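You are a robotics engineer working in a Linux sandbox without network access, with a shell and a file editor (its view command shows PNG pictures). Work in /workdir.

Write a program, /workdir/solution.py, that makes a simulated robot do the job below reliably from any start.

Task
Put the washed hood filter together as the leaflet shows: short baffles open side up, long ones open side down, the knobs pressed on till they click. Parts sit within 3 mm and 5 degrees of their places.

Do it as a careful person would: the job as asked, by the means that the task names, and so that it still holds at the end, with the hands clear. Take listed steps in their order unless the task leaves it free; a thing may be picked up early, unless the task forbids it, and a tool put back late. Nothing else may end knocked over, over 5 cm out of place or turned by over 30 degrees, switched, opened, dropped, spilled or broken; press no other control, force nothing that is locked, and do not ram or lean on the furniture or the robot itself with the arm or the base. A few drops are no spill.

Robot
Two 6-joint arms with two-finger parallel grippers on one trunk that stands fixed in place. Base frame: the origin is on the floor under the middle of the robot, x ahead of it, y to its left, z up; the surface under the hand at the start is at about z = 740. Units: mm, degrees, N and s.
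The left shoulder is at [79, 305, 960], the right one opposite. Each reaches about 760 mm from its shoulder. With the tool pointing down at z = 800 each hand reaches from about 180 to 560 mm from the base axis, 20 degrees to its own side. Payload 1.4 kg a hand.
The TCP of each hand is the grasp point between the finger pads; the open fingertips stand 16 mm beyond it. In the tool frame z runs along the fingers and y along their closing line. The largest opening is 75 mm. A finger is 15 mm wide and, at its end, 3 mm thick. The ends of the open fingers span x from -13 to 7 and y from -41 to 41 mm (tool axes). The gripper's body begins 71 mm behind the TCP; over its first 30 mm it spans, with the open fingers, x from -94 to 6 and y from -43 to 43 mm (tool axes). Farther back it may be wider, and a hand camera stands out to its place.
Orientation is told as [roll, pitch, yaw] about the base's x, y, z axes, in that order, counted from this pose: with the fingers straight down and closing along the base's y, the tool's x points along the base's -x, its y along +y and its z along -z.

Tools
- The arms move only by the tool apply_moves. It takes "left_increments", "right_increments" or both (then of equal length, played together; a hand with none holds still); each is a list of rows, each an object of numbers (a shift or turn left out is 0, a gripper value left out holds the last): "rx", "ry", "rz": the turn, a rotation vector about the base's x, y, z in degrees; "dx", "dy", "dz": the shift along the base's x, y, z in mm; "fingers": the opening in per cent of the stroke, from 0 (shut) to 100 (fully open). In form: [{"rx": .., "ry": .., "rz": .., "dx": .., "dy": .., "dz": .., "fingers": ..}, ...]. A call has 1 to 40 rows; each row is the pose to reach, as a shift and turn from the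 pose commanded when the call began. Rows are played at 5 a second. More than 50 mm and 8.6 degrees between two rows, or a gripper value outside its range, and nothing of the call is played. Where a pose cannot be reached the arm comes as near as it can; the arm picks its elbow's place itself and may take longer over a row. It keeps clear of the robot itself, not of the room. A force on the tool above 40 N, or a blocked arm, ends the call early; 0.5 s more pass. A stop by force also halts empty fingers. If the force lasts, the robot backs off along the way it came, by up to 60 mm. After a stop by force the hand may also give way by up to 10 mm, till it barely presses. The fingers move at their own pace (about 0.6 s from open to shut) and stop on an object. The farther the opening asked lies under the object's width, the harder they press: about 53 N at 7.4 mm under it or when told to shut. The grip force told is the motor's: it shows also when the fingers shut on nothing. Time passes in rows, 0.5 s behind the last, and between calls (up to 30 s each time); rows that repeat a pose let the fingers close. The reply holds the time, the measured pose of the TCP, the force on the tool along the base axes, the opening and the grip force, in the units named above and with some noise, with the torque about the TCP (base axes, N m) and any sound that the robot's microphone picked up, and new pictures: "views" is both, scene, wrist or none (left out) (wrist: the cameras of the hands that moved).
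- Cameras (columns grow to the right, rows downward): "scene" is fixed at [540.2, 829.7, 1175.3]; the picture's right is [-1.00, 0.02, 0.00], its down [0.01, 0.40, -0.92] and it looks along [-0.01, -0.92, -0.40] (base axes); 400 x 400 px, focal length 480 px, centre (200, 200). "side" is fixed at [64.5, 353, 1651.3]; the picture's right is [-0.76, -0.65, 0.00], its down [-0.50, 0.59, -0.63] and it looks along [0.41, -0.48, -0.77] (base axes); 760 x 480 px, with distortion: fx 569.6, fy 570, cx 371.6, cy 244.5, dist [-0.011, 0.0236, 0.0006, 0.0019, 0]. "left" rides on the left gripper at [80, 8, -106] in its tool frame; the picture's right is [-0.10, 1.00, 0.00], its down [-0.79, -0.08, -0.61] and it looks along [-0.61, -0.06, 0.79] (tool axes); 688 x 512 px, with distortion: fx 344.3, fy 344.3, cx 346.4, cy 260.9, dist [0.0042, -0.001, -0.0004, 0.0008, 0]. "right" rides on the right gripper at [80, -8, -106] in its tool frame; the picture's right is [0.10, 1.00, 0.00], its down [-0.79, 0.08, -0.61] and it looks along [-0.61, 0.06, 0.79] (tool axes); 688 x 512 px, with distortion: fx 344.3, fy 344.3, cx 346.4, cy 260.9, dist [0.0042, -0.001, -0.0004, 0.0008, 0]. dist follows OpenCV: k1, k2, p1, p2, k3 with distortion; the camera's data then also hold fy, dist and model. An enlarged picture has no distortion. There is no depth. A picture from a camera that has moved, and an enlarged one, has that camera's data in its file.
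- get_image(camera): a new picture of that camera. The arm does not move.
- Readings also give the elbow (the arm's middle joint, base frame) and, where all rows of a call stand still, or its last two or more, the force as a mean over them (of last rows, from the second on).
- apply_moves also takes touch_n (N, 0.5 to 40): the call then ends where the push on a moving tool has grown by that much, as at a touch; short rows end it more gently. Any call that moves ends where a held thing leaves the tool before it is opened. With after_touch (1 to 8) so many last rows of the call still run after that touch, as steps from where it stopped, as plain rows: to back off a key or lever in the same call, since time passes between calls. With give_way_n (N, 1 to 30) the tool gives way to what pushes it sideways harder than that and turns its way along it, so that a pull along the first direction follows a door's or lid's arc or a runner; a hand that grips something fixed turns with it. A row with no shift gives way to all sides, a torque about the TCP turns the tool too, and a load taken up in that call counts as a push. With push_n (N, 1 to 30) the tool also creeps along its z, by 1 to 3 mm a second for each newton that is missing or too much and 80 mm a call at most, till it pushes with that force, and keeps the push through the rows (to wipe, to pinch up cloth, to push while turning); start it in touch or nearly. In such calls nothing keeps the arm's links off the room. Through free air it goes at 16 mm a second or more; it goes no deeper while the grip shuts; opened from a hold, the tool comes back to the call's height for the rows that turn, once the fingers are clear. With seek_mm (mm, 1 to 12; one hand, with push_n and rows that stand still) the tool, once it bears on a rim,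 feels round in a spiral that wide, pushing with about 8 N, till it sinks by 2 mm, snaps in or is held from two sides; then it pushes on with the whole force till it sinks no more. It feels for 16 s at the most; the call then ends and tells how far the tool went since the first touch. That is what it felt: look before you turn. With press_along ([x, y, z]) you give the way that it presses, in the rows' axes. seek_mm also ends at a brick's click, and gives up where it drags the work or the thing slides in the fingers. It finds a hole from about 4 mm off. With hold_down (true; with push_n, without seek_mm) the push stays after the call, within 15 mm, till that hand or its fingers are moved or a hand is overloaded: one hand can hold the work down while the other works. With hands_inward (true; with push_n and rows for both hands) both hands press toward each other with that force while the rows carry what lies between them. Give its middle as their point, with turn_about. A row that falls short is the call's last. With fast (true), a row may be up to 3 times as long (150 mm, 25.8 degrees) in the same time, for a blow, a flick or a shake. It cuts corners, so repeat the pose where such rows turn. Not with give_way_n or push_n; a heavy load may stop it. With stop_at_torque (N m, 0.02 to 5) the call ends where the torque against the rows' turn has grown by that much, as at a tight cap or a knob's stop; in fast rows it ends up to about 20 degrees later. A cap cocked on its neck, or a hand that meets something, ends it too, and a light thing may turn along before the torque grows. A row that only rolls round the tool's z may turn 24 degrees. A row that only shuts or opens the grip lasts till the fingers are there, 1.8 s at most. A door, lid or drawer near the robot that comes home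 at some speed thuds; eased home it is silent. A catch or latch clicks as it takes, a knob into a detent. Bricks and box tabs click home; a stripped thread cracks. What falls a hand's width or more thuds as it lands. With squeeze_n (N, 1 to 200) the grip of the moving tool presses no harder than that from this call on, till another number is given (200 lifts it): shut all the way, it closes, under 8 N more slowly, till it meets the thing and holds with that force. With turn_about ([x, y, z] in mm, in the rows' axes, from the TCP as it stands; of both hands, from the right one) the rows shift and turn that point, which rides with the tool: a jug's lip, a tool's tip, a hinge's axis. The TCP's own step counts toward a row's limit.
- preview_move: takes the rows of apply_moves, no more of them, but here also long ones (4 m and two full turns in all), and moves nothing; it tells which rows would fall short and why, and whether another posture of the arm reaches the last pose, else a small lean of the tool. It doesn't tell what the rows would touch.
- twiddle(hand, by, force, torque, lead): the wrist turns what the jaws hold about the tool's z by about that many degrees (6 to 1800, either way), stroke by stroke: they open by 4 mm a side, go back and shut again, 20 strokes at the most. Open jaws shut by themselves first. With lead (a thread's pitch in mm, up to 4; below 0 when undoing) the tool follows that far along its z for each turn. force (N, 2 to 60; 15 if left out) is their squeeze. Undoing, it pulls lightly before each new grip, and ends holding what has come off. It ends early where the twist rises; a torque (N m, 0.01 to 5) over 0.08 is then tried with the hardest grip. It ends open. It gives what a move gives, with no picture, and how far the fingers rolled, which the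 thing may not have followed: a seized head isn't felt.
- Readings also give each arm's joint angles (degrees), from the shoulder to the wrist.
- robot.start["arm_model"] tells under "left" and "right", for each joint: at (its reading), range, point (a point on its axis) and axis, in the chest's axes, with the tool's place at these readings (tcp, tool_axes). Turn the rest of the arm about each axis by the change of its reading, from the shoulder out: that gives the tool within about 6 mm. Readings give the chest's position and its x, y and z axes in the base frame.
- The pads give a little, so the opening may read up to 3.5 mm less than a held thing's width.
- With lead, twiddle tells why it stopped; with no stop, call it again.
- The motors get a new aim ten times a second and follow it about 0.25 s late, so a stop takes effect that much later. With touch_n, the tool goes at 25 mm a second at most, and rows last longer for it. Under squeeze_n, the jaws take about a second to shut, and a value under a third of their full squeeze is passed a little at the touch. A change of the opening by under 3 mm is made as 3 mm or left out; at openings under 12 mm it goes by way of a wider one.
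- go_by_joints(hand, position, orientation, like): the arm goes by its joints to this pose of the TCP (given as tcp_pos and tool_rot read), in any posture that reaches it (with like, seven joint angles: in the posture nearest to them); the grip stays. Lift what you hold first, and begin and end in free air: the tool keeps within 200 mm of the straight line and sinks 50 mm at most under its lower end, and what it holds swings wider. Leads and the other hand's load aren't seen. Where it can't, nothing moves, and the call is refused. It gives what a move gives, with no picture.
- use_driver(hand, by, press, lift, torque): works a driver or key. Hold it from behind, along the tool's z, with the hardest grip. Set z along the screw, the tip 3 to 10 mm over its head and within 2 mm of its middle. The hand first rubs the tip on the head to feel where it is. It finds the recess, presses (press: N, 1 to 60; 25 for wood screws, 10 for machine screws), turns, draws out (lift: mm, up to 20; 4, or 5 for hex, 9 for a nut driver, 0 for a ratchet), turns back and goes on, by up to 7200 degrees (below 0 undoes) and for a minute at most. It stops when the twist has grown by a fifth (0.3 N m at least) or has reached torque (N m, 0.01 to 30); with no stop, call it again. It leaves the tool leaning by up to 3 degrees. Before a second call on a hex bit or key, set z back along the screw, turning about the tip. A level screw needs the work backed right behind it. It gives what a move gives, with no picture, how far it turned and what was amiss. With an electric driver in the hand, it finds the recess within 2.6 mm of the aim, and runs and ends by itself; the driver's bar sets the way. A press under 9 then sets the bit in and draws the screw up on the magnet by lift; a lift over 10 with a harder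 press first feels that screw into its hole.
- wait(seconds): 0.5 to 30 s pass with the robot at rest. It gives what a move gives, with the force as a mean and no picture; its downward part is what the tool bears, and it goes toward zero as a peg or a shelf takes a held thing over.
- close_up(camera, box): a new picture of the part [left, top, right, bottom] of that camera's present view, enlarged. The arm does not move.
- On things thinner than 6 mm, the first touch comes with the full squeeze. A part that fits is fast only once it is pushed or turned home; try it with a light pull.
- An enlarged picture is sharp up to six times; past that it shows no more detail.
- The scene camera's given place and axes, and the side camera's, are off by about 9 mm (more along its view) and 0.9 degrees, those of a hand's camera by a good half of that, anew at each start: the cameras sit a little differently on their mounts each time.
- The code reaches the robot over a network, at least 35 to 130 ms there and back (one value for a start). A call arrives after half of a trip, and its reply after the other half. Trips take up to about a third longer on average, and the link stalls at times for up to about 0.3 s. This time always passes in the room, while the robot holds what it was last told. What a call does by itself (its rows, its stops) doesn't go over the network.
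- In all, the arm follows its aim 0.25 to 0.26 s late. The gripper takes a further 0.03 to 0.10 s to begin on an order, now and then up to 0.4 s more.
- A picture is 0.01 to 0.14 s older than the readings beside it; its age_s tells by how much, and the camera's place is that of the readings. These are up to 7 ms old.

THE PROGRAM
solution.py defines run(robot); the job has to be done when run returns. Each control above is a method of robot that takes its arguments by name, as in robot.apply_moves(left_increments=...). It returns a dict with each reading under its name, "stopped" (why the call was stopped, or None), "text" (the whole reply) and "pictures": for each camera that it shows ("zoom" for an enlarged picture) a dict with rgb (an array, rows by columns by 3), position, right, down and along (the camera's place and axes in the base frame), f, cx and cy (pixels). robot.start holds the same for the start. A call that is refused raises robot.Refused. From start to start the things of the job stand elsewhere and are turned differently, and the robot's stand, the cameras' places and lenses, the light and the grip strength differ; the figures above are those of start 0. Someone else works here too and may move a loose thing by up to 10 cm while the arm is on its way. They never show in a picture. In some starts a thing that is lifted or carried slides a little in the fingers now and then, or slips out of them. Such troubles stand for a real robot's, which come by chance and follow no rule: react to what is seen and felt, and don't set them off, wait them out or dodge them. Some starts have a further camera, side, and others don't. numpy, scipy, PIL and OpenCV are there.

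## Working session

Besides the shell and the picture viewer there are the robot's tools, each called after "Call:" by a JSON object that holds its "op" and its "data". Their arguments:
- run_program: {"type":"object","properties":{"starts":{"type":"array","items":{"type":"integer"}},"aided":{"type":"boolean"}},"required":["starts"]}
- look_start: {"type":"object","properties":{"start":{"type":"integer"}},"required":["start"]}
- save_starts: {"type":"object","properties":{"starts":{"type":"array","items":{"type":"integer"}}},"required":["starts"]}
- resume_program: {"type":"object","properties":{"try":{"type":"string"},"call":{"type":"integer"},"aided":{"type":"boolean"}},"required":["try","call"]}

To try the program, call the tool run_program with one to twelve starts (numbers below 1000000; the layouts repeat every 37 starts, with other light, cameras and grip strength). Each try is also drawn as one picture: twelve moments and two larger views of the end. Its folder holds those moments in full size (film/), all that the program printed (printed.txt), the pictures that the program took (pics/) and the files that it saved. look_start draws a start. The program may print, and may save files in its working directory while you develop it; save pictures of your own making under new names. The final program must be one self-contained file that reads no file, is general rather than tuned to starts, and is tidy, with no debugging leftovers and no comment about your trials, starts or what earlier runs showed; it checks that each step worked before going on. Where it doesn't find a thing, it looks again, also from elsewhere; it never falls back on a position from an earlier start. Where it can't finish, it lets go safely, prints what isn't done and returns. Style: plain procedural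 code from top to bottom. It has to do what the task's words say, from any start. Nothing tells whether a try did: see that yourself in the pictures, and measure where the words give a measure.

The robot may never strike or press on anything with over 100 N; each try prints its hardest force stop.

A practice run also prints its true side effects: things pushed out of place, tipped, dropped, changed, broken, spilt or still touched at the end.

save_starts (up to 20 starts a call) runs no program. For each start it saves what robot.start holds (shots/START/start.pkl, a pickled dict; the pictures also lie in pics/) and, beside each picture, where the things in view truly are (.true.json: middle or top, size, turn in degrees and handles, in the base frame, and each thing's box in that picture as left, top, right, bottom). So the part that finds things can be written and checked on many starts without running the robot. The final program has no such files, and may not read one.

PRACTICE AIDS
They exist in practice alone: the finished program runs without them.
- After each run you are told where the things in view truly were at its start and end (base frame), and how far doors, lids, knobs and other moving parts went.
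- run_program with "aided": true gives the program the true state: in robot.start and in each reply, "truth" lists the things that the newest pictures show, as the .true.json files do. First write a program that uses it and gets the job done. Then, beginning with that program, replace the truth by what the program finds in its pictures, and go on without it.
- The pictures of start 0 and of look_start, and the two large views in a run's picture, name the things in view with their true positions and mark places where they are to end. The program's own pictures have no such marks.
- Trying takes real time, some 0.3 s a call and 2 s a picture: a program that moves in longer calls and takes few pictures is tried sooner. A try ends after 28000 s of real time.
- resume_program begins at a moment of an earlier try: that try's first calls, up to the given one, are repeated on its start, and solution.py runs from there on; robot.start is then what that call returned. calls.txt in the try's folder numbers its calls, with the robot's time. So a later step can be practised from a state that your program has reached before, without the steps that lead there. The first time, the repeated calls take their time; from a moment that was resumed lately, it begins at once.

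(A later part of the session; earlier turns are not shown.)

```bash
cd /workdir; cat src/b_w_find.py; cat dev/extra.py; cat dev/sl.py
```

```text
# ---------------------------------------------------------------- finding a lost part

def swollen(mask, size):
    return cv2.dilate(np.uint8(mask), np.ones((size, size))) > 0


def edge_marks(shot, form, T, screens):
    """The pixels on and beside a shape's visible edges."""
    index, marks = visible(shot, form, T, screens), np.zeros(shot.grey.shape, np.uint8)
    ends = [pixels(shot, apply(T, form.points[index] + reach * form.along[index])) for reach in (-1.5, 1.5)]
    cv2.polylines(marks, list(np.int32(np.rint(np.stack(ends, 1)))), False, 1)
    return swollen(marks, 5)


def depth_picture(solids, T, rays):
    """How far along the camera's axis each pixel's ray meets a body at T."""
    bands = np.array_split(rays.reshape(-1, 3), rays.size // 24000 + 1)
    return np.concatenate([entry(solids, T, band) for band in bands], dtype=np.float32).reshape(rays.shape[:2])


def take_stock(job, shot, kind):
    """Notes for each pixel what the known things explain, and whether it has the colour of metal."""
    shot.eye, shot.screens = camera(job, shot.hand), screens_in(job, shot, known(job))
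    shot.pixels = np.float32(np.stack(np.meshgrid(*map(np.arange, shot.size)), -1))
    shot.rays = np.dstack([(shot.pixels - shot.centre) / shot.f, np.ones(shot.grey.shape)])
    depths = [depth_picture(solids, T, shot.rays) for solids, T, _ in shot.screens]
    shot.depth, shot.light, shot.colour = np.min(depths, 0), shot.tone.max(2), np.ptp(shot.tone, axis=2)
    black = [True] * len(HANDS) + [thing.kind == "knob" for thing in known(job)]
    shot.black = swollen(np.isfinite(np.compress(black, depths, 0)).any(0), 15)
    metal = (shot.colour < 0.17) & (shot.light > np.median(shot.light) - 0.3)
    shot.stray = metal & ~swollen(np.isfinite(shot.depth), 7)
    shot.lines = cv2.Canny(np.uint8(np.clip(110 * (shot.tone - 3.3), 0, 255)), 14, 28, L2gradient=True) > 0
    for i, thing in enumerate(known(job) if kind != "knob" else [], len(HANDS)):
        shot.explained[edge_marks(shot, thing.form, shot.screens[i][1], shot.screens[:i] + shot.screens[i + 1:])] = 1


def at_height(shot, u, height):
    """The points at this height over the table that show at these pixels."""
    rays = np.c_[(u - shot.centre) / shot.f, np.ones(len(u))] @ shot.eye[:3, :3].T
    return shot.eye[:3, 3] + rays * (REST_Z + height - shot.eye[2, 3]) / np.minimum(rays[:, 2:], -0.01)


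def knob_guesses(shot):
    """Poses of a knob at the patches of its size that are darkest against what is round them."""
    def ring(radius, image):
        spokes = [shot.pixels + scale[..., None] * u for u in circle(radius, 0)[::2, :2]]
        return np.sort([values_at(image, u) for u in spokes], 0)

    fall, light, guesses = -shot.rays @ shot.up, cv2.GaussianBlur(shot.light, (0, 0), 1.5), []
    scale = shot.f * fall / (shot.eye[2, 3] - REST_Z - 20)
    dark = ring(18, light)[1:9].mean(0) - ring(8.5, light + 2 * np.maximum(shot.colour - 0.3, 0))[6:11].mean(0)
    dark *= ~shot.black & (fall > 0.5)
    for _ in range(3):
        _, darkest, _, u = cv2.minMaxLoc(dark)
        cv2.circle(dark, u, 25, 0, -1)
        heights = (10, 26, 42) if swollen(np.isfinite(shot.depth), 25)[u[::-1]] else (10,)
        for height in heights * (darkest > 0.28):
            T = pose(at_height(shot, np.array([u]), height)[0] - (0, 0, 10))
            guesses += [(T @ lying("knob", turn), (4, 4, 4, 12, 12, 0.1)) for turn in [pose()] + TIPPED["knob"]]
    return guesses


def edge_guesses(shot, kind):
    """Poses of a baffle or bar along the longest straight edges of metal that nothing explains."""
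    def mean_along(image, ends):
        u = np.clip(np.linspace(*ends, 30), 0, shot.size - 1).astype(int)
        return image[u[:, 1], u[:, 0]].mean()

    lines, edges = cv2.createLineSegmentDetector().detect(np.uint8(np.clip(shot.rgb.min(2), 0, 255)))[0], []
    for ends in () if lines is None else lines.reshape(-1, 2, 2):
        (a, b), across = at_height(shot, ends, 20), (ends[1] - ends[0])[::-1] * (4, -4) / norm(ends[1] - ends[0])
        grey = max(mean_along(shot.grey, ends + across), mean_along(shot.grey, ends - across))
        length = norm(b - a) * grey * (1 - mean_along(shot.explained, ends))
        if length > 25 and max(a[0], b[0]) < 780 and max(norm(p - shot.eye[:3, 3]) for p in (a, b)) < 550:
            edges.append((length, a, b))
    half, width, _ = SHAPES[kind].high
    guesses = []
    for _, a, b in sorted(edges, key=lambda edge: -edge[0])[:6]:
        T = pose((a + b) / 2 - (0, 0, 13), (0, 0, np.degrees(np.arctan2(*(b - a)[1::-1]))))
        spare = half - norm(b - a) / 2
        guesses += [(T @ pose((along, side * width, 0)) @ lying(kind, turn), (8, 6, 8, 18, 5, 2))
                    for along in ((-spare, spare) if spare > 12 else (0,))
                    for side in (-0.8, 0.8) for turn in [pose()] + TIPPED[kind]]
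    return guesses


def wrong_shading(shot, kind, T):
    """From 0 to 1: a baffle's flat side is evenly lit, whereas its hollow side darkens toward the walls."""
    if kind not in BAFFLES:
        return 0
    web = apply(T, [(x, y, WEB[kind] + 0.7) for y in range(-12, 13, 3) for x in range(-64, 65, 8)])
    u = tuple(np.clip(pixels(shot, web), 0, shot.size - 1).astype(int).T[::-1])
    seen = (in_picture(shot, web) & (web[:, 2] < shot.depth[u])).reshape(9, -1).all(0)
    if not seen.any():
        return 0.5
    light, eye = shot.light[u].reshape(9, -1)[:, seen], inv(T)[1:3, 3]
    hollow = eye[1] / norm(eye) * (1 if kind == "short" else -1)
    return abs(hollow) * np.clip((0.08 - np.ptp(np.median(light - light.mean(0), 1))) / 0.04 * np.sign(hollow), 0, 1)


def contact(job, thing, T):
    """How deep a part at T sinks into the table or the known things; below zero, how far it is clear of them."""
    corners = apply(T, thing.form.corners)
    depths = [REST_Z - corners[:, 2].min()]
    for other in known(job):
        P = where(job, other)
        depths += [depth_in(other.form.solids, apply(inv(P), corners)).max(),
                   depth_in(thing.form.solids, apply(inv(T) @ P, other.form.points[::2])).max()]
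    return max(depths)


def merit(job, shot, thing, found):
    """How well a fit explains the picture: by its edges, and by what lies within and round its outline."""
    T, form = shot.eye @ found.pose, thing.form
    u = np.clip(pixels(shot, apply(found.pose, form.corners)), 0, shot.size - 1).astype(int)[:, ::-1]
    part = tuple(slice(max(low - 9, 0), high + 10) for low, high in zip(u.min(0), u.max(0)))
    scene = shot.depth[part]
    inside = depth_picture(form.solids, found.pose, shot.rays[part]) < scene
    around = swollen(inside, 9 if thing.kind == "knob" else 15) & ~swollen(inside, 4)
    others = [middle(where(job, other), other) for other in known(job) if other is not job.frame]
    if not around.any() or any(norm(middle(T, thing) - other) < 14 for other in others):
        return 0
    shown = len(visible(shot, form, found.pose, shot.screens)) / (len(visible(shot, form, found.pose, [])) + 1)
    shown *= in_picture(shot, apply(found.pose, form.points)).mean()
    adrift = max(0, abs(contact(job, thing, T) + 1) - 4)
    value = found.score * min(1, 0.1 + 1.1 * shown) - 0.025 * adrift - 0.04 * (T[2, 2] < 0.7)
    if thing.kind == "knob":
        darker = np.percentile(shot.light[part][around], 25) - np.percentile(shot.light[part][inside], 75)
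        return value + 0.5 * min(darker, 0.4) - 0.15
    plain = ~swollen(~inside, 5) & ~edge_marks(shot, form, found.pose, shot.screens)[part]
    value -= (shot.lines[part][plain].sum() + 2) / (plain.sum() + 20) + 0.3 * (1 - shot.grey[part][inside].mean())
    value += 0.1 * shot.stray[part][inside].mean() - 0.6 * shot.stray[part][around].mean()
    return value - 0.1 * wrong_shading(shot, thing.kind, found.pose)


def try_pose(job, shot, thing, T, prior):
    found = fit(shot, thing.form, inv(shot.eye) @ T, prior, shot.screens)
    discount = 0.04 * sum(alike(thing, shot.eye @ found.pose, P) for P in thing.refuted)
    return Record(pose=shot.eye @ found.pose, covariance=found.covariance,
                  merit=merit(job, shot, thing, found) / job.arms[shot.hand].clarity - discount)


def alike(thing, A, B):
    return norm(middle(A, thing) - middle(B, thing)) < 6 and A[:3, 2] @ B[:3, 2] > 0.97


def distinct(thing, tried, count):
    """The best of the tried poses that differ from each other."""
    best = []
    for found in sorted(tried, key=lambda found: -found.merit):
        if found.merit > 0.45 and not any(alike(thing, found.pose, other.pose) for other in best):
            best.append(found)
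    return best[:count]


def candidates(job, shot, thing):
    """The poses at which the picture may show a lost part, the likeliest first."""
    def attempt(guesses):
        return [try_pose(job, shot, thing, T, np.diag(np.square(spread))) for T, spread in guesses]

    kind, centre = thing.kind, pose(middle(pose(), thing))
    take_stock(job, shot, kind)
    if kind == "knob":
        return distinct(thing, attempt(knob_guesses(shot)), 10)
    spots = [T for _, T in spot(shot, shot.eye, kind, screens_in(job, shot, known(job), 4), 0.6, 0.5)[:3]]
    level = [T @ lying(kind, turn) for T in spots for turn in [pose()] + TIPPED[kind]]
    level += [thing.pose] + [job.frame.pose @ place for place in PLACES[kind]]
    tried = attempt(edge_guesses(shot, kind) + [(T, (8, 5, 5, 8, 3, 3)) for T in level])
    tried += attempt((found.pose @ centre @ spin(x=roll) @ inv(centre), (8, 6, 6, 8, 4, 2))
                     for found in distinct(thing, tried, 3) for roll in range(30, 360, 30))
    return distinct(thing, tried, 10)


def find_again(job, thing, looks):
    """Enters a lost part at the pose that two pictures, each with its candidates, bear out best."""
    leeway, best = np.diag(np.square([2.5, 2.5, 2.5, 1, 0.7, 0.7])), 2 * 0.62
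    for (_, options), (shot, _) in (looks, looks[::-1]):
        for found in options:
            checked = try_pose(job, shot, thing, found.pose, 4 * found.covariance + leeway)
            if found.merit + checked.merit > best:
                best = found.merit + checked.merit
                suppose(job, thing, max(checked, found, key=lambda f: f.merit).pose, (4, 4, 3, 4, 2.5, 2))
DROP=dict(short=.12,long=.15,bar=.25,knob=.2); SEED=7
_search=search
def search(job,thing,near,*a):
    job.searches=getattr(job,'searches',0)+1
    if job.searches>30: raise SystemError('too many searches')
    job.views=0
    r=_search(job,thing,near,*a); job.views=-999
    return r
_look_at=look_at
def look_at(job,*a,**k):
    job.views=getattr(job,'views',-999)+1
    if job.views>14: raise SystemError('search too long')
    return _look_at(job,*a,**k)
# empty against filled slots at the review photos: edge score and merit
import os; os.environ['OMP_NUM_THREADS']='1'; os.environ['OPENBLAS_NUM_THREADS']='1'
from dbg import *
import dbg,sys,re,glob,copy
cv2.setNumThreads(1)
def restore(run,n):
    L=load(run); job=L['job']; s=pickle.loads(L['snaps'][n]); k=n
    while 'left_tcp_pos' not in L['calls'][k][2]: k-=1
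    job.reply=L['calls'][k][2]
    for t,d in zip(job.things,s['things']): vars(t).update(d); t.form=m.SHAPES[t.kind]
    job.state=s['state'].copy()
    if s['cov'] is not None: job.covariance=np.float64(s['cov'])
    hand=L['calls'][n][1]['camera']; shot=m.shot_of(picture(L,n),list(job.arms[hand].casts)); shot.hand=hand
    fr=[u for u in L['tracks'] if u['call']==n and u['kind']=='frame']
    if fr and fr[0]['ok']: job.frame.pose=m.camera(job,hand)@fr[0]['T']; job.arms[hand].clarity=fr[0]['score']+.03
    return job,shot
def test(job,shot,th,T):
    keep=dict(vars(th)); th.lost=True; th.refuted=[]; shot.explained*=0
    m.take_stock(job,shot,th.kind); prior=np.diag(np.square([1.5,1.5,1.5,2,1.2,.7]))
    f=m.fit(shot,th.form,m.inv(shot.eye)@T,prior,shot.screens); cl=job.arms[shot.hand].clarity
    r=(f.score/cl,m.merit(job,shot,th,f)/cl); vars(th).update(keep); return r
def one(run):
    out=[]
    for l in open(f'/workdir/runs/{run}/trace.txt'):
        k=re.match(r' *(\d+) REVIEW (short|long) True',l)
        if not k: continue
        job,shot=restore(run,int(k[1])); kind=k[2]; nxt={'short':'long','long':'bar'}[kind]
        for th in job.things:
            if th.kind==kind: out.append((kind,'full',*test(job,shot,th,m.where(job,th)),run,k[1]))
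        th=next(t for t in job.things if t.kind==nxt)
        for P in m.PLACES[nxt]: out.append((nxt,'empty',*test(job,shot,th,job.frame.pose@P),run,k[1]))
    dbg._L.clear(); return out
if __name__=='__main__':
    import multiprocessing as mp
    runs=[os.path.basename(d) for p in sys.argv[1:] for d in sorted(glob.glob(f'/workdir/runs/{p}*'))]
    with mp.Pool(2) as P: R=sum(P.map(one,runs,1),[])
    for key in sorted({r[:2] for r in R}):
        v=[r for r in R if r[:2]==key]; print(key,len(v),'score',np.percentile([r[2] for r in v],[0,5,50,95,100]),'merit',np.percentile([r[3] for r in v],[0,5,50,95,100]))
        v.sort(key=lambda r:r[3]*(1 if key[1]=='full' else -1)); print('    ',[(round(r[2],2),round(r[3],2),*r[4:]) for r in v[:3]])
```

```bash
cd /workdir; cat src/b_vision.py
```

```text
# ---------------------------------------------------------------- fitting shapes to a picture

def shot_of(picture, casts):
    """A hand's picture without its distortion, its colours balanced on the grey of the gripper.

    The gripper mirrors what lies near it, so its colour is taken from all pictures of this camera so far.
    """
    up = np.array([picture[axis][2] for axis in ("right", "down", "along")])
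    f, centre = picture["f"], np.array([picture["cx"], picture["cy"]]) - 0.5
    lens = [np.array([[f, 0, centre[0]], [0, fy, centre[1]], [0, 0, 1]]) for fy in (picture.get("fy", f), f)]
    maps = cv2.initUndistortRectifyMap(lens[0], np.array(picture.get("dist", [0] * 5), float), None, lens[1],
                                       picture["rgb"].shape[1::-1], cv2.CV_32F)
    rgb = cv2.remap(picture["rgb"], *maps, cv2.INTER_CUBIC, borderMode=cv2.BORDER_REPLICATE)
    gripper = np.median(rgb[476:510, 220:450], axis=(0, 1)) + 1
    casts.append(gripper / gripper.mean())
    rgb = np.float32(rgb / np.median(casts, 0))
    tone = cv2.GaussianBlur(np.log(rgb + 25), (0, 0), 0.7)
    return Record(rgb=rgb, f=f, centre=centre, size=np.array(rgb.shape[1::-1]), up=up, tone=tone,
                  grey=np.clip((0.44 - np.ptp(tone, axis=2)) / 0.2, 0.02, 1), explained=np.zeros_like(tone[..., 0]))


def pixels(shot, points):
    return shot.centre + shot.f * points[:, :2] / np.maximum(points[:, 2:], 1)


def values_at(image, u):
    return cv2.remap(image, np.float32(u), None, cv2.INTER_LINEAR, borderMode=cv2.BORDER_REPLICATE)


def in_picture(shot, points):
    u = pixels(shot, points)
    return (points[:, 2] > 15) & (u > 3).all(1) & (u < shot.size - 4).all(1)


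def entry(solids, T, points, grow=0):
    """At what share of the way from the camera to each point a body at T is met; all in the camera's axes."""
    back = inv(T)
    rays, first = points @ back[:3, :3].T, np.full(len(points), np.inf)
    for s in solids:
        slope = s.planes[:, :3] @ rays.T + 1e-9
        t = -(s.planes @ back[:, 3] - grow)[:, None] / slope
        into = np.where(slope < 0, t, 0).max(0, initial=0)
        first = np.where(into < np.minimum(first, np.where(slope > 0, t, np.inf).min(0, initial=np.inf)), into, first)
    return first


def behind(solids, T, points, grow):
    return entry(solids, T, points, grow) < 1


def visible(shot, form, T, screens):
    """The edge points that show. Screens are (bodies, pose, margin) that may stand before them."""
    points, rays = apply(T, form.points), form.points - inv(T)[:3, 3]
    front1, front2 = np.sum(rays * form.n1, 1) < 0, np.sum(rays * form.n2, 1) < 0
    crease = front1 & (np.sum(form.n1 * form.n2, 1) < 0.9)
    index = np.flatnonzero(((front1 != front2) | crease) & in_picture(shot, points))
    for solids, place, grow in list(screens) + [(form.solids, T, -0.15)]:
        index = index[~behind(solids, place, points[index], grow)]
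    return index


def edges_of(shot, form, T, index, prior):
    """Where these edge points lie in the picture, and how they move across the edge with the pose."""
    points, along = apply(T, form.points[index]), form.along[index] @ T[:3, :3].T
    depth = points[:, 2:]
    tangent = along[:, :2] - points[:, :2] * along[:, 2:] / depth
    length = norm(tangent, axis=1, keepdims=True) + 1e-9
    tangent /= length
    normal = tangent[:, ::-1] * (-1, 1)
    slope = (np.c_[normal, -np.sum(normal * points[:, :2], 1)[:, None] / depth] * shot.f / depth) @ T[:3, :3]
    J = np.c_[slope, np.radians(np.cross(form.points[index], slope))]
    n1, n2, up = form.n1[index], form.n2[index], shot.up @ T[:3, :3]
    upper, other = np.where((n1 @ up > n2 @ up)[:, None], [n1, n2], [n2, n1])
    on_top = upper @ up > 0.5
    inward = on_top * np.sign(np.sum(slope * (upper * np.sum(n1 * n2, 1, keepdims=True) - other), 1))
    weight = form.weight[index] * np.where(on_top, 1, 0.6) * np.minimum(1, length * shot.f / depth)[:, 0]
    leverage = weight * np.sum(J @ inv((J.T * weight) @ J + 30 * inv(prior)) * J, 1)
    return Record(at=pixels(shot, points), tangent=tangent, normal=normal, J=J, weight=weight,
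                  inward=inward[:, None], share=(weight / weight.sum() + leverage / leverage.sum()) / 2)


def contrast(shot, edges, reach):
    """The strength of the picture's edges, every half pixel across each of the shape's edges.

    Also how much each counts: half if it is explained otherwise, and at a top face as far as that side is grey.
    """
    def sample(image, across, along):
        u = (edges.at + along * edges.tangent)[:, None] + across[..., None] * edges.normal[:, None]
        return values_at(image, u)

    across = np.arange(-reach - 0.5, reach + 0.6, 0.5)
    tone = sum(sample(shot.tone, across, k) for k in range(-2, 3)) / 5
    grey = np.where(edges.inward, sample(shot.grey, across[1:-1] + 2 * edges.inward, 0), 1)
    return norm(tone[:, 2:] - tone[:, :-2], axis=2), grey * (1 - sample(shot.explained, across[1:-1], 0) / 2)


def rough_fit(shot, form, T, prior, screens, seed):
    """The best of many poses drawn round T."""
    random = np.random.default_rng(seed)
    edges = edges_of(shot, form, T, random.permutation(visible(shot, form, T, screens))[:500], prior)
    spread = np.sqrt(np.sum(edges.J @ prior * edges.J, 1))
    reach = int(np.clip(3 * np.percentile(spread, 95), 8, 60))
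    strength, grey = contrast(shot, edges, reach)
    strength = np.float32(grey * strength / (strength + 0.08))
    tries = random.normal(size=(4000, 6)) @ np.linalg.cholesky(prior).T
    for blur in np.geomspace(reach / 6, 0.8, 7):
        ridge = cv2.GaussianBlur(strength, (0, 1), 2 * blur) - cv2.GaussianBlur(strength, (0, 1), 8 * blur)
        ridge[:, [0, -1]] = 0
        column = np.clip(np.rint(2 * (tries @ edges.J.T + reach)), 0, 4 * reach).astype(int)
        score = ridge[np.arange(len(ridge)), column] @ edges.share
        score = score / max(score.max(), 1e-6) - 0.01 * np.sum(tries @ inv(prior) * tries, 1)
        best = tries[np.argsort(-score)[:50]]
        near = inv((edges.J.T * edges.share) @ edges.J / (0.6 * blur) ** 2 + 4 * inv(prior))
        tries = np.vstack([best, np.repeat(best, 20, 0) + random.normal(size=(1000, 6)) @ np.linalg.cholesky(near).T])
    return T @ twist(best[0])


def fine_fit(shot, form, T, expected, prior, screens):
    """Draws the shape's edges onto the picture's. Gives the pose, a score, and the pose's covariance."""
    for reach, widths in ((6, np.geomspace(3, 1.2, 8)), (4, (1.2, 1, 0.8, 0.7, 0.6, 0.6))):
        index = visible(shot, form, T, screens)
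        if len(index) < 12:
            return Record(pose=T, score=0, covariance=prior)
        edges = edges_of(shot, form, T, index, prior)
        strength, grey = contrast(shot, edges, reach)
        a, b, c = strength[:, :-2], strength[:, 1:-1], strength[:, 2:]
        vertex = np.clip(0.5 * (a - c) / np.minimum(a - 2 * b + c, -1e-9), -0.5, 0.5)
        offset = 0.5 * (np.arange(1, 4 * reach) + vertex) - reach
        clear = np.maximum(b - 0.012, 0) * ((b > a) & (b >= c))
        clear = grey[:, 1:-1] * clear / (clear + 0.04)
        step, gone = np.zeros(6), between(expected, T)
        for width in widths:
            miss = offset - (edges.J @ step)[:, None]
            match = clear * np.exp(-0.5 * (miss / width) ** 2)
            total = match.sum(1) + 1e-9
            weighted = edges.J.T * edges.weight * total / (total + 0.25) / (2 * width) ** 2
            covariance = inv(weighted @ edges.J + inv(prior))
            step += covariance @ (weighted @ (np.sum(match * miss, 1) / total) - inv(prior) @ (step + gone))
        T = T @ twist(step)
    match = (clear * np.exp(-0.5 * miss ** 2)).max(1)
    return Record(pose=T, score=match @ edges.share, covariance=covariance)


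def fit(shot, form, T, prior, screens=()):
    if len(visible(shot, form, T, screens)) < 12:
        return Record(pose=T, score=0, covariance=prior)
    starts = [T] + [rough_fit(shot, form, T, prior, screens, seed) for seed in range(2)]
    fits = [fine_fit(shot, form, start, T, 4 * prior, screens) for start in starts]
    return max(fits, key=lambda f: f.score - 0.006 * between(T, f.pose) @ inv(prior) @ between(T, f.pose))


def camera_mount(reply, hand):
    """Where the camera sits on the tool, measured from the fingertips in its own picture."""
    picture = reply["pictures"][hand]
    left, _, right = np.linalg.svd(np.c_[picture["right"], picture["down"], picture["along"]])
    eye = pose(picture["position"])
    eye[:3, :3] = left @ right
    tips = shape(finger_solids(reply[hand + "_width"]), 2)
    tips.weight *= np.clip((tips.points[:, 2] + 30) / 30, 1e-3, 1)
    shot, T = shot_of(picture, []), inv(eye) @ read_tool(reply, hand)
    shot.up = T[:3, 2]
    prior = np.diag(np.square([5, 5, 5, 0.08, 0.08, 0.08]))
    fits = [fit(shot, tips, pose((0, 0, depth)) @ T, prior) for depth in range(-24, 25, 8)]
    return inv(max(fits, key=lambda found: found.score).pose)


# ---------------------------------------------------------------- spotting things by their colour

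CELL = 2.5
GRID = np.stack(np.meshgrid(np.arange(170, 830, CELL), np.arange(-650, 700, CELL), indexing="ij"), -1)
SHOWS_AT = {"frame": 14, "short": 7, "long": 12.8, "bar": 5.5, "knob": 14}   # height of the face seen from above


def zones(kind, x, y):
    """The parts of a thing's outline seen from above: those on it and those round it."""
    x, y, (length, width, _) = np.abs(x), np.abs(y), SHAPES[kind].high
    if kind == "knob":
        return [np.hypot(x, y) < 9], [np.abs(np.hypot(x, y) - 22) < 4]
    if kind == "frame":
        return ([(np.abs(x - 83) < 13) & (y < 125), (np.abs(y - 132) < 7) & (x < 90)],
                [(np.abs(x - 116) < 8) & (y < 140), (np.abs(y - 157) < 8) & (x < 100)])
    on = y < width - 3
    return ([on & (x < length - 3), on & (np.abs(x - length + 9) < 6)],
            [(np.abs(y - width - 9) < 4) & (x < length), on & (np.abs(x - length - 9) < 6)])


def stencil(kind, yaw):
    half = int(norm(SHAPES[kind].high[:2]) / CELL) + 10
    x, y = np.mgrid[-half:half + 1, -half:half + 1] * CELL
    c, s = np.cos(np.radians(yaw)), np.sin(np.radians(yaw))
    on, around = zones(kind, c * x + s * y, c * y - s * x)
    return [np.float32(sum(z / z.sum() for z in group) / len(group) / 2) for group in (on, around)]


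def from_above(shot, eye, height, screens):
    """The picture laid onto a level plane: how metallic and how dark each cell is, zero where unseen."""
    points = apply(inv(eye), np.c_[GRID.reshape(-1, 2), np.full(GRID.size // 2, height)])
    seen = in_picture(shot, points) & (norm(points, axis=1) < 2.2 * (eye[2, 3] - height))
    for solids, place, grow in screens:
        seen[seen] = ~behind(solids, place, points[seen], grow)
    u = pixels(shot, points).reshape(GRID.shape).astype(np.float32)
    rgb = cv2.remap(cv2.GaussianBlur(shot.rgb, (0, 0), 1), u, None, cv2.INTER_LINEAR) + np.float32(1)
    seen, light = seen.reshape(GRID.shape[:2]), rgb.max(2)
    dark = np.clip((0.55 - light / (np.median(light[seen]) if seen.any() else 255)) / 0.1, -1, 1)
    metal = np.minimum(np.clip((rgb.min(2) / light - 0.75) / 0.06, -1, 1), -dark)
    return np.float32(metal * seen), np.float32(dark * seen), np.float32(seen)


def spot(shot, eye, kind, screens, least, unseen=0):
    """Level poses at which the picture shows something like this kind of thing, each with a score.

    Up to a third of the outline that is out of sight counts as unseen: 1 for it, -1 against it.
    """
    def under(layer, weights):
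        return cv2.filter2D(layer, -1, weights, borderType=cv2.BORDER_CONSTANT)

    metal, dark, seen = from_above(shot, eye, REST_Z + SHOWS_AT[kind], screens)
    yaws = [0] if kind == "knob" else np.arange(-90, 90, 2 if kind == "bar" else 4)
    scores = []
    for yaw in yaws:
        on, around = stencil(kind, yaw)
        inside = under(np.maximum(dark, np.minimum(metal, 0)) if kind == "knob" else metal, on)
        score = inside - under(dark if kind == "knob" else metal, around)
        if unseen:
            score += unseen * np.minimum(1 - under(seen, on + around), 0.33)
        scores.append(score * (inside > 0.15))
    best, which, found = np.max(scores, 0), np.argmax(scores, 0), []
    while best.max() > least and len(found) < 8:
        cell = np.unravel_index(best.argmax(), best.shape)
        T = pose((*GRID[cell], REST_Z), (0, 0, yaws[which[cell]]))
        found.append((best[cell], T))
        best[(np.abs((GRID - GRID[cell]) @ T[:2, :2]) < SHAPES[kind].high[:2] + 12).all(2)] = 0
    return found


# ---------------------------------------------------------------- what is known, and how well

# An arm's error: its base's pose, its joints' zeros, their sag and play under weight, and its tool's pose.
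ARM_SPREAD = np.r_[4, 4, 4, 0.6, 0.6, 0.6, [1.5] * 6, [0.15] * 6, [0.2] * 6, 3, 3, 3, 1.5, 1.5, 1.5]
ARM_DRIFT = np.r_[[0] * 24, 0.5, 0.5, 0.5, 0.1, 0.1, 0.1]    # what 200 mm of travel add to it
ARM_RATTLE = 0.12 * (np.arange(30) == 6)                     # no weight takes up the first joint's play
ON_TRAY = (15, 15, 0.3, 0.2, 0.1, 6)
SLID = (6, 0.7, 5, 1.5, 9, 1.5)                              # how far a part may slide in the fingers


def begin(robot):
    kinds = ["frame"] + [kind for kind, places in PLACES.items() for _ in places]
    things = [Record(kind=kind, form=SHAPES[kind], slot=np.arange(6) + 60 + 6 * i, pose=None, home=None, holder=None,
                     place=None, lost=True, fast=False, match=np.inf, unseen=0, refuted=[])
              for i, kind in enumerate(kinds)]
    arms = {hand: Record(slot=np.arange(30) + 30 * i, mount=camera_mount(robot.start, hand), clarity=0.6,
                         command=joints_for(hand, read_tool(robot.start, hand)), slack=0, trim=0, misses=[],
                         casts=[], last_look=read_tool(robot.start, hand)) for i, hand in enumerate(HANDS)}
    spread = np.r_[ARM_SPREAD, ARM_SPREAD, np.ones(6 * len(things))]
    return Record(robot=robot, reply=robot.start, heard="", arms=arms, things=things, frame=things[0],
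                  state=np.zeros(len(spread)), covariance=np.diag(spread ** 2))


def joints(job, hand):
    return joints_for(hand, read_tool(job.reply, hand), straightest=1)


def tool(job, hand, q=None, state=None):
    """The true pose of the tool at these readings of the joints."""
    q = joints(job, hand) if q is None else q
    base, zero, sag, play, tip = (job.state if state is None else state)[job.arms[hand].slot].reshape(5, 6)
    root, torques = pose(shoulder(hand)), gravity_torques(hand, q)
    q = q + zero + sag * torques + play * np.tanh(torques / 0.1)
    return root @ twist(base) @ inv(root) @ forward(hand, q) @ twist(tip)


def aim(job, hand, T):
    """The readings of the joints at which the tool truly is at T."""
    q = joints_for(hand, T)
    for _ in range(2):
        q = joints_for(hand, forward(hand, q) @ inv(tool(job, hand, q)) @ T)
    return q


def camera(job, hand, state=None):
    return tool(job, hand, state=state) @ job.arms[hand].mount


def where(job, thing, state=None):
    """A thing's pose in the base frame. Its own pose is kept in the axes of its holder: a hand or the frame."""
    own = thing.pose if state is None else thing.pose @ twist(state[thing.slot])
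    if thing.holder == "frame":
        return where(job, job.frame, state) @ own
    return tool(job, thing.holder, state=state) @ own if thing.holder else own


def suppose(job, thing, T, spread, holder=None):
    """Forgets what was known about a thing's pose and starts anew from T."""
    thing.pose, thing.holder, thing.lost = T, holder, False
    job.covariance[thing.slot] = job.covariance[:, thing.slot] = 0
    doubt(job, thing, spread)


def scatter(thing, spread):
    """The covariance of a thing's pose for a spread along its own axes or, if it is held, along the tool's."""
    steps = np.diag(np.array(spread, float))
    if thing.holder in HANDS:
        steps = np.array([100 * between(thing.pose, twist(step / 100) @ thing.pose) for step in steps])
    steps[:, 5] *= thing.kind != "knob"
    return steps.T @ steps + 1e-3 * np.eye(6)


def doubt(job, thing, spread):
    job.covariance[np.ix_(thing.slot, thing.slot)] += scatter(thing, spread)


def lose(job, thing):
    """Keeps only the pose at which a thing was last believed to be."""
    thing.pose, thing.holder, thing.place, thing.lost = where(job, thing), None, None, True


def refute(job, thing):
    """Gives up a part as lost because it could not be taken where it seemed to lie."""
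    lose(job, thing)
    thing.refuted.append(thing.pose)


def known(job):
    return [thing for thing in job.things if not (thing.lost or thing.holder == "frame" and job.frame.lost)]


def middle(T, thing):
    return apply(T, (0, 0, thing.form.high[2] / 2))


def levelled(T, thing):
    """The upright pose on the table under a part at T."""
    return pose((*middle(T, thing)[:2], REST_Z), (0, 0, heading(T)))


def covers(job, thing, point, margin=8):
    """Whether a point lies over or under a thing that stands upright."""
    T = where(job, thing)
    return bool((np.abs(apply(inv(T), (*point[:2], T[2, 3]))[:2]) < thing.form.high[:2] + margin).all())


def listen(job, reply):
    job.heard += "".join(line for line in reply["text"].splitlines() if line.startswith("heard"))
    return reply


def photo(job, hand):
    arm, now = job.arms[hand], read_tool(job.reply, hand)
    moved = min(norm(between(arm.last_look, now) * (1, 1, 1, 3, 3, 3)) / 200 + 0.05, 2)
    job.covariance[arm.slot, arm.slot] += moved * ARM_DRIFT ** 2 + ARM_RATTLE ** 2
    arm.last_look = now
    shot = shot_of(listen(job, job.robot.get_image(camera=hand))["pictures"][hand], arm.casts)
    shot.hand = hand
    return shot


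def screens_in(job, shot, things, grow=0.7):
    back = inv(camera(job, shot.hand))
    return ([(hand_solids(job.reply[hand + "_width"]), back @ tool(job, hand), 1.5) for hand in HANDS]
            + [(thing.form.solids, back @ where(job, thing), grow) for thing in things])


def track(job, shot, thing, found=None, leeway=30):
    """Looks for a thing where it is expected, at most about leeway beside that, and learns from the fit.

    A part in the frame has to match closely, since one that rests beside its seat still matches in part.
    """
    def view(state):
        return inv(camera(job, shot.hand, state)) @ where(job, thing, state)

    arm = job.arms[shot.hand]
    expected, J = view(job.state), np.zeros((6, len(job.state)))
    for i in {*thing.slot, *job.frame.slot, *arm.slot, *job.arms.get(thing.holder, arm).slot}:
        J[:, i] = between(expected, view(job.state + 0.01 * (np.arange(len(job.state)) == i))) / 0.01
    ray = np.r_[inv(expected)[:3, 3], 0, 0, 0]
    blur = np.diag(np.square([0.15, 0.15, 0.15, 0.1, 0.1, 0.1]))
    blur += np.outer(ray, ray) * (0.002 if thing is job.frame else 0.005) ** 2
    spread = J @ job.covariance @ J.T
    if found is None:
        beside = np.diag([1, 1, 1, 0, 0, 1.5]) - np.outer(ray, ray) / (ray @ ray)
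        screens = screens_in(job, shot, [other for other in known(job) if other is not thing])
        found = fit(shot, thing.form, expected, inv(inv(spread + 4 * blur) + beside / leeway ** 2), screens)
        if thing.holder in HANDS and found.score < 0.85 * arm.clarity:
            slid = fit(shot, thing.form, expected, spread + scatter(thing, SLID), screens)
            if slid.score > max(found.score + 0.08, 0.7 * arm.clarity):
                doubt(job, thing, SLID)
                return track(job, shot, thing, slid)
    surprise, total = between(expected, found.pose), spread + found.covariance + blur
    least = 0.8 if thing.holder == "frame" else 0.62
    if found.score < least * arm.clarity or surprise @ inv(total) @ surprise > 45:
        return False
    if thing is job.frame:
        arm.clarity += 0.2 * (found.score + 0.04 - arm.clarity)
    gain = job.covariance @ J.T @ inv(total)
    job.state += gain @ surprise
    job.covariance -= gain @ total @ gain.T
    for other in job.things:
        if other.pose is not None:
            other.pose = other.pose @ twist(job.state[other.slot])
        job.state[other.slot] = 0
    return True


def find_frame(job, shot):
    """Enters the frame if the picture shows it. The camera may still be tilted some degrees from its reading."""
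    frame, screens, spots = job.frame, screens_in(job, shot, []), []
    for tilt in (-6, -3, 0, 3, 6):
        eye = camera(job, shot.hand) @ spin(x=tilt)
        spots += [(score, inv(eye) @ T, T) for score, T in spot(shot, eye, "frame", screens, 0.4)]
    inside = [thing for thing in job.things if thing.holder == "frame"]
    prior = np.diag(np.square([10, 10, 12, 3, 3, 3]))
    for _, seen_at, T in sorted(spots, key=lambda s: -s[0])[:6]:
        if frame.pose is not None and T[:3, 0] @ frame.pose[:3, 0] < 0:
            seen_at, T = seen_at @ spin(z=180), T @ spin(z=180)
        found = Record(pose=seen_at)
        for spread in (prior, prior / 9):
            contents = [(thing.form.solids, found.pose @ thing.pose, 0.7) for thing in inside]
            found = fit(shot, frame.form, found.pose, spread, screens + contents)
        if found.score > 0.68 * job.arms[shot.hand].clarity:
            suppose(job, frame, T, (40, 40, 0.3, 0.2, 0.1, 8) if frame.pose is None else (40, 40, 2, 1, 1, 8))
            frame.lost = not track(job, shot, frame, found)
            if not frame.lost:
                return


def enter_parts(job, shot):
    """Enters the parts that the picture shows on their trays. Where two kinds fit, the better match stays."""
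    eye, screens, spots = camera(job, shot.hand), screens_in(job, shot, []), []
    for kind in PLACES:
        least, unseen = {"bar": (0.68, 0.5), "knob": (0.7, 0)}.get(kind, (0.76, -1))
        spots += [(score, kind, T) for score, T in spot(shot, eye, kind, screens, least, unseen)]
    for score, kind, T in sorted(spots, key=lambda s: -s[0]):
        there = [thing for thing in known(job) if covers(job, thing, T[:3, 3])]
        new = next((thing for thing in job.things if thing.kind == kind and thing.pose is None), None)
        if there and there[0].kind == kind:
            there[0].match = max(there[0].match, score)
            track(job, shot, there[0])
        elif new and all(other.match < score for other in there):
            for other in there:
                other.lost = True
            suppose(job, new, T, ON_TRAY)
            new.match, fits = score, track(job, shot, new, leeway=3)
            for other in there:
                other.lost = False
            for mistaken in there if fits else [new]:
                mistaken.pose, mistaken.lost = None, True
```

```bash
cd /workdir; cat src/a_geometry.py
```

```text
"""Puts the hood filter together: short baffles, long baffles, clamp bars, knobs.

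The hand cameras fit edge models of the frame and the parts. A Kalman filter turns these fits into
the poses of the things and into a correction of each arm's readings. Parts that one arm cannot
carry all the way are set down where the other arm reaches them. Units: mm, degrees, N.
"""
from itertools import product
from types import SimpleNamespace as Record

import cv2
import numpy as np
from numpy.linalg import inv, norm
from scipy.spatial import ConvexHull

HANDS = ("left", "right")
SIDE = {"left": 1, "right": -1}
OTHER = {"left": "right", "right": "left"}
NAMES = {"frame": "filter frame", "short": "short baffle", "long": "long baffle", "bar": "clamp bar", "knob": "knob"}
BAFFLES = ("short", "long")
REST_Z = 744.0      # things on the trays and on the mat stand at this height
PITCH = 52.06       # from one baffle to the next
STUD_X, STUD_Y = 88.7, 132.2
WEB = {"short": 0, "long": 11.45}   # the height at which a baffle's flat side begins


# ---------------------------------------------------------------- poses

def pose(shift=(0, 0, 0), turn=(0, 0, 0)):
    T = np.eye(4)
    T[:3, :3] = cv2.Rodrigues(np.radians(np.asarray(turn, float)))[0]
    T[:3, 3] = shift
    return T


def spin(x=0, y=0, z=0):
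    return pose(turn=(x, y, z))


def twist(d):
    return pose(d[:3], d[3:])


def turn_of(R):
    return np.degrees(cv2.Rodrigues(np.ascontiguousarray(R[:3, :3]))[0].ravel())


def between(A, B):
    """Shift and turn from A to B, in the axes of A."""
    D = inv(A) @ B
    return np.r_[D[:3, 3], turn_of(D)]


def apply(T, points):
    return np.asarray(points, float) @ T[:3, :3].T + T[:3, 3]


def raised(T, height):
    return pose((0, 0, height)) @ T


def heading(T):
    return np.degrees(np.arctan2(T[1, 0], T[0, 0]))


def leaning(lean):
    """The tool pointing down, its fingers leaning toward +x and closing along y."""
    return spin(y=180 - lean)


# ---------------------------------------------------------------- shapes

def solid(points):
    """A convex body: its corners, its face planes, and its edges with the two face normals."""
    hull = ConvexHull(points)
    eq = hull.equations
    edges = [np.r_[hull.points[np.delete(corners, k)].ravel(), eq[i, :3], eq[j, :3]]
             for i, corners in enumerate(hull.simplices) for k, j in enumerate(hull.neighbors[i])
             if j > i and eq[i, :3] @ eq[j, :3] < 0.99999]
    planes = eq[np.unique(np.round(eq, 4) + 0.0, axis=0, return_index=True)[1]]
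    return Record(points=hull.points[hull.vertices], planes=planes, edges=np.array(edges))


def block(*layers):
    return solid([(x, y, z) for x0, x1, y0, y1, z in layers for x in (x0, x1) for y in (y0, y1)])


def box(x0, x1, y0, y1, z0, z1):
    return block((x0, x1, y0, y1, z0), (x0, x1, y0, y1, z1))


def circle(radius, z):
    a = np.arange(24) * np.pi / 12
    return np.c_[radius * np.cos(a), radius * np.sin(a), np.full(24, z)]


def lathe(T, *rings):
    return solid(apply(T, np.vstack([circle(radius, z) for radius, z in rings])))


def hole(x, radius, z):
    """The edges round the top of a hole."""
    a = circle(radius, z) + (x, 0, 0)
    b = np.roll(a, 1, axis=0)
    return np.c_[a, b, np.tile((0, 0, 1), (24, 1)), ((x, 0, z) - (a + b) / 2) / radius]


def depth_in(solids, points):
    """How deep each point lies in the nearest body; below zero outside."""
    return np.max([-(points @ s.planes[:, :3].T + s.planes[:, 3]).max(1) for s in solids], axis=0)


def shape(solids, step, more_edges=(), shows=lambda points: True):
    """Bodies together with points spread along their outer edges."""
    edges = np.vstack([s.edges for s in solids] + list(more_edges))
    length = norm(edges[:, 3:6] - edges[:, :3], axis=1)
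    count = np.ceil(length / step).astype(int)
    part = np.concatenate([(np.arange(n) + 0.5) / n for n in count])[:, None]
    edges, length, count = (np.repeat(a, count, axis=0) for a in (edges, length, count))
    span, n1, n2 = edges[:, 3:6] - edges[:, :3], edges[:, 6:9], edges[:, 9:]
    points = edges[:, :3] + part * span
    keep = (depth_in(solids, points + 0.2 * n1 - 0.1 * n2) < 0) & (depth_in(solids, points + 0.2 * n2 - 0.1 * n1) < 0)
    keep &= shows(points)
    corners = np.vstack([s.points for s in solids])
    return Record(solids=solids, points=points[keep], along=(span / length[:, None])[keep], n1=n1[keep], n2=n2[keep],
                  weight=np.minimum(1, length / count / (0.7 * step))[keep], corners=corners, high=corners.max(0))


def frame_shape():
    solids = []
    for s in (-1, 1):
        rail = (-79.4, 79.4, s * 121.8, s * 142)
        wall = (s * 97.3, s * 100.5, -122.1, 122.1)
        solids += [block((*rail, 0), (*rail, 14.8), (-79.4, 79.4, s * 123.7, s * 140.3, 18.3)),
                   block((*wall, 0), (*wall, 16), (s * 98, s * 99.8, -122.1, 122.1, 19.2)),
                   box(s * 64.1, s * 98, -122.1, 122.1, 0, 3.5),
                   box(s * 81.3, s * 98, -122.1, 122.1, 1, 7.2)]
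        for t in (-1, 1):
            solids += [box(s * 79.4, s * 100.5, t * 122.1, t * 142, 0, 22.7),
                       lathe(pose((s * STUD_X, t * STUD_Y, 0)), (2.95, 20), (2.95, 37), (1.95, 38))]
        for y in PITCH * np.arange(-1.5, 2):
            tooth = (s * 66.1, s * 81.1, y - 8.2, y + 8.2)
            seat = (s * 81.7, s * 97.5, y - 14.3, y + 14.3)
            solids += [block((*tooth, 1), (*tooth, 11.1), (s * 66.1, s * 81.1, y - 5.4, y + 5.4, 16)),
                       block((*seat, 2), (*seat, 17.1), (s * 82.7, s * 96, y - 11.9, y + 11.9, 21))]
    return shape(solids, 4)


def channel(half, web):
    """A baffle of this half length. A thin wall shows one edge."""
    solids = [box(-half, half, s * 15.5, s * 16.85, 0, 12.85) for s in (-1, 1)]
    solids.append(box(-half, half, -15.5, 15.5, web, web + 1.4))
    return shape(solids, 3, shows=lambda points: np.abs(np.abs(points[:, 1]) - 15.5) > 0.01)


def bar_shape():
    solids = [box(-141, 141, -8.85, 8.85, 0, 5.5),
              lathe(pose((0, 0, 33.5), (0, 90, 0)), (2.8, -41), (2.8, 41))]
    solids += [lathe(pose((x, 0, 0)), (2.8, 4), (2.8, 29.5)) for x in (-45, 45)]
    return shape(solids, 3, [hole(x, 4, 5.5) for x in (-STUD_Y, STUD_Y)])


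def finger_solids(width):
    """The outer ends of the fingers, in the tool's axes."""
    corners = [(6, 0, 16), (-6.5, 0, 16), (6, 1.9, 16), (-6.5, 1.9, 16),
               (6.5, 1.8, -40), (6.5, 15.4, -40), (-54.8, 1.8, -40), (-54.8, 1.9, -40)]
    return [solid([(x, s * (width / 2 + y), z) for x, y, z in corners]) for s in (-1, 1)]


def hand_solids(width):
    """A generous outline of the gripper, in the tool's axes."""
    corners = [(7, 0, 16), (-8, 0, 16), (7, 3, 16), (-8, 3, 16),
               (7, 0, -71), (7, 28, -71), (-94, 0, -71), (-94, 10, -71)]
    fingers = [solid([(x, s * (width / 2 + y), z) for x, y, z in corners]) for s in (-1, 1)]
    return fingers + [box(-94, 8, -55, 55, -105, -60), box(-80, -8, -36, 36, -240, -100)]


# Loose parts have their origin in the middle of their foot and their length along x.
SHAPES = {
    "frame": frame_shape(),
    "short": channel(80, WEB["short"]),
    "long": channel(95.5, WEB["long"]),
    "bar": bar_shape(),
    "knob": shape([lathe(pose(), (8.75, 0), (8.75, 10.7)),
                   lathe(pose(), (8.75, 9.7), (10.3, 11.2), (11, 13), (11, 17.8), (5, 19.8))], 2),
}

# Where the parts belong, in the frame's axes and in the order of the leaflet.
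PLACES = {
    "short": [pose((0, k * PITCH, 3.5)) for k in range(-2, 3)],
    "long": [pose((0, (k + 0.5) * PITCH, 9.6)) for k in range(-2, 2)],
    "bar": [pose((s * STUD_X, 0, 22.7), (0, 0, 90)) for s in (-1, 1)],
    "knob": [pose((s * STUD_X, t * STUD_Y, 28.2)) for s in (-1, 1) for t in (-1, 1)],
}

# The turns by which a fallen part comes to lie on its side or its back.
TIPPED = {
    "frame": [],
    "short": [spin(x=roll) for roll in (-90, 90, 180)],
    "long": [spin(x=roll) for roll in (-90, 90, 180)],
    "bar": [spin(x=roll) for roll in (-102, 102)],
    "knob": [spin(z=yaw) @ spin(y=79) for yaw in range(0, 360, 30)] + [spin(y=180)],
}


def lying(kind, turn):
    """The pose of a part that is turned like this and rests on the origin."""
    corners = apply(turn, SHAPES[kind].corners)
    return pose((*-(corners.min(0) + corners.max(0))[:2] / 2, -corners[:, 2].min())) @ turn


# ---------------------------------------------------------------- the arms

LINKS = np.array([(0, 0, 0), (20, 0, 0), (0, 0, 264), (245, 0, 60), (74, 0, 0), (0, 0, 0)], float)
AXES = np.array([(0, 0, 1), (0, 1, 0), (0, 1, 0), (0, 1, 0), (0, 0, 1), (1, 0, 0)], float)
FLANGE = pose((166.4, 0, -44), (0, 90, 0))
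FOREARM, FOREARM_BEND = np.hypot(245, 60), np.degrees(np.arctan2(245, 60))
LOWEST = np.array([-140, -88, 16 - FOREARM_BEND, -88, -88, -118])
HIGHEST = np.array([140, 118, 85, 88, 88, 118])
MASSES = [(1.4, (0, 0, 132)), (1.0, (122, 0, 30)), (0.45, (37, 0, 0)), (0.4, (35, 0, 0)), (0.8, (70, 0, 0))]
FRICTION = np.array([0.1, 0.38, 0.15, 0.1, 0.17, 0.16])   # a joint trails its command by this much
STIFFNESS = np.radians([80, 80, 80, 40, 10, 10])          # N m for each degree that it trails


def shoulder(hand):
    return np.array([60, 300 * SIDE[hand], 960.0])


def links(hand, q):
    frames = [pose(shoulder(hand))]
    for link, axis, angle in zip(LINKS, AXES, q):
        frames.append(frames[-1] @ pose(link, axis * angle))
    return frames[1:]


def forward(hand, q):
    return links(hand, q)[-1] @ FLANGE


def joints_for(hand, T, straightest=np.cos(np.radians(16))):
    """The joint angles for a tool pose. Out of reach, the arm stretches toward it as far as it may."""
    wrist = T @ inv(FLANGE)
    x, y, z = wrist[:3, 3] - shoulder(hand)
    base = np.arctan2(y, x)
    R = spin(z=-np.degrees(base)) @ wrist
    pitch = np.arctan2(-R[2, 0], R[0, 0])
    out, up = np.hypot(x, y) - 20 - 74 * np.cos(pitch), z + 74 * np.sin(pitch)
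    bend = np.arccos(np.clip((out ** 2 + up ** 2 - 264 ** 2 - FOREARM ** 2) / (528 * FOREARM), -1, straightest))
    upper = np.arctan2(out, up) - np.arctan2(FOREARM * np.sin(bend), 264 + FOREARM * np.cos(bend))
    elbow = bend - np.radians(FOREARM_BEND)
    return np.degrees([base, upper, elbow, pitch - upper - elbow,
                       np.arcsin(np.clip(R[1, 0], -1, 1)), np.arctan2(-R[1, 2], R[1, 1])])


def gravity_torques(hand, q):
    frames = links(hand, q)
    torques, mass, moment = np.zeros(6), 0, np.zeros(3)
    for j in range(5, 0, -1):
        kg, centre = MASSES[j - 1]
        mass, moment = mass + kg, moment + kg * apply(frames[j], centre)
        arm, axis = moment - mass * frames[j][:3, 3], frames[j][:3, :3] @ AXES[j]
        torques[j] = 0.0098 * (axis[1] * arm[0] - axis[0] * arm[1])
    return torques


def yielding(hand, q, force):
    """How far the soft joints give way while the tool exerts this force."""
    tip = forward(hand, q)[:3, 3]
    torques = [np.cross(tip - T[:3, 3], force) @ T[:3, :3] @ axis for T, axis in zip(links(hand, q), AXES)]
    return np.array(torques) / 1000 / STIFFNESS


def read_tool(reply, hand):
    roll, pitch, yaw = reply[hand + "_tool_rot"]
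    return pose(reply[hand + "_tcp_pos"], (0, 0, yaw)) @ spin(y=pitch) @ spin(x=roll) @ leaning(0)
```

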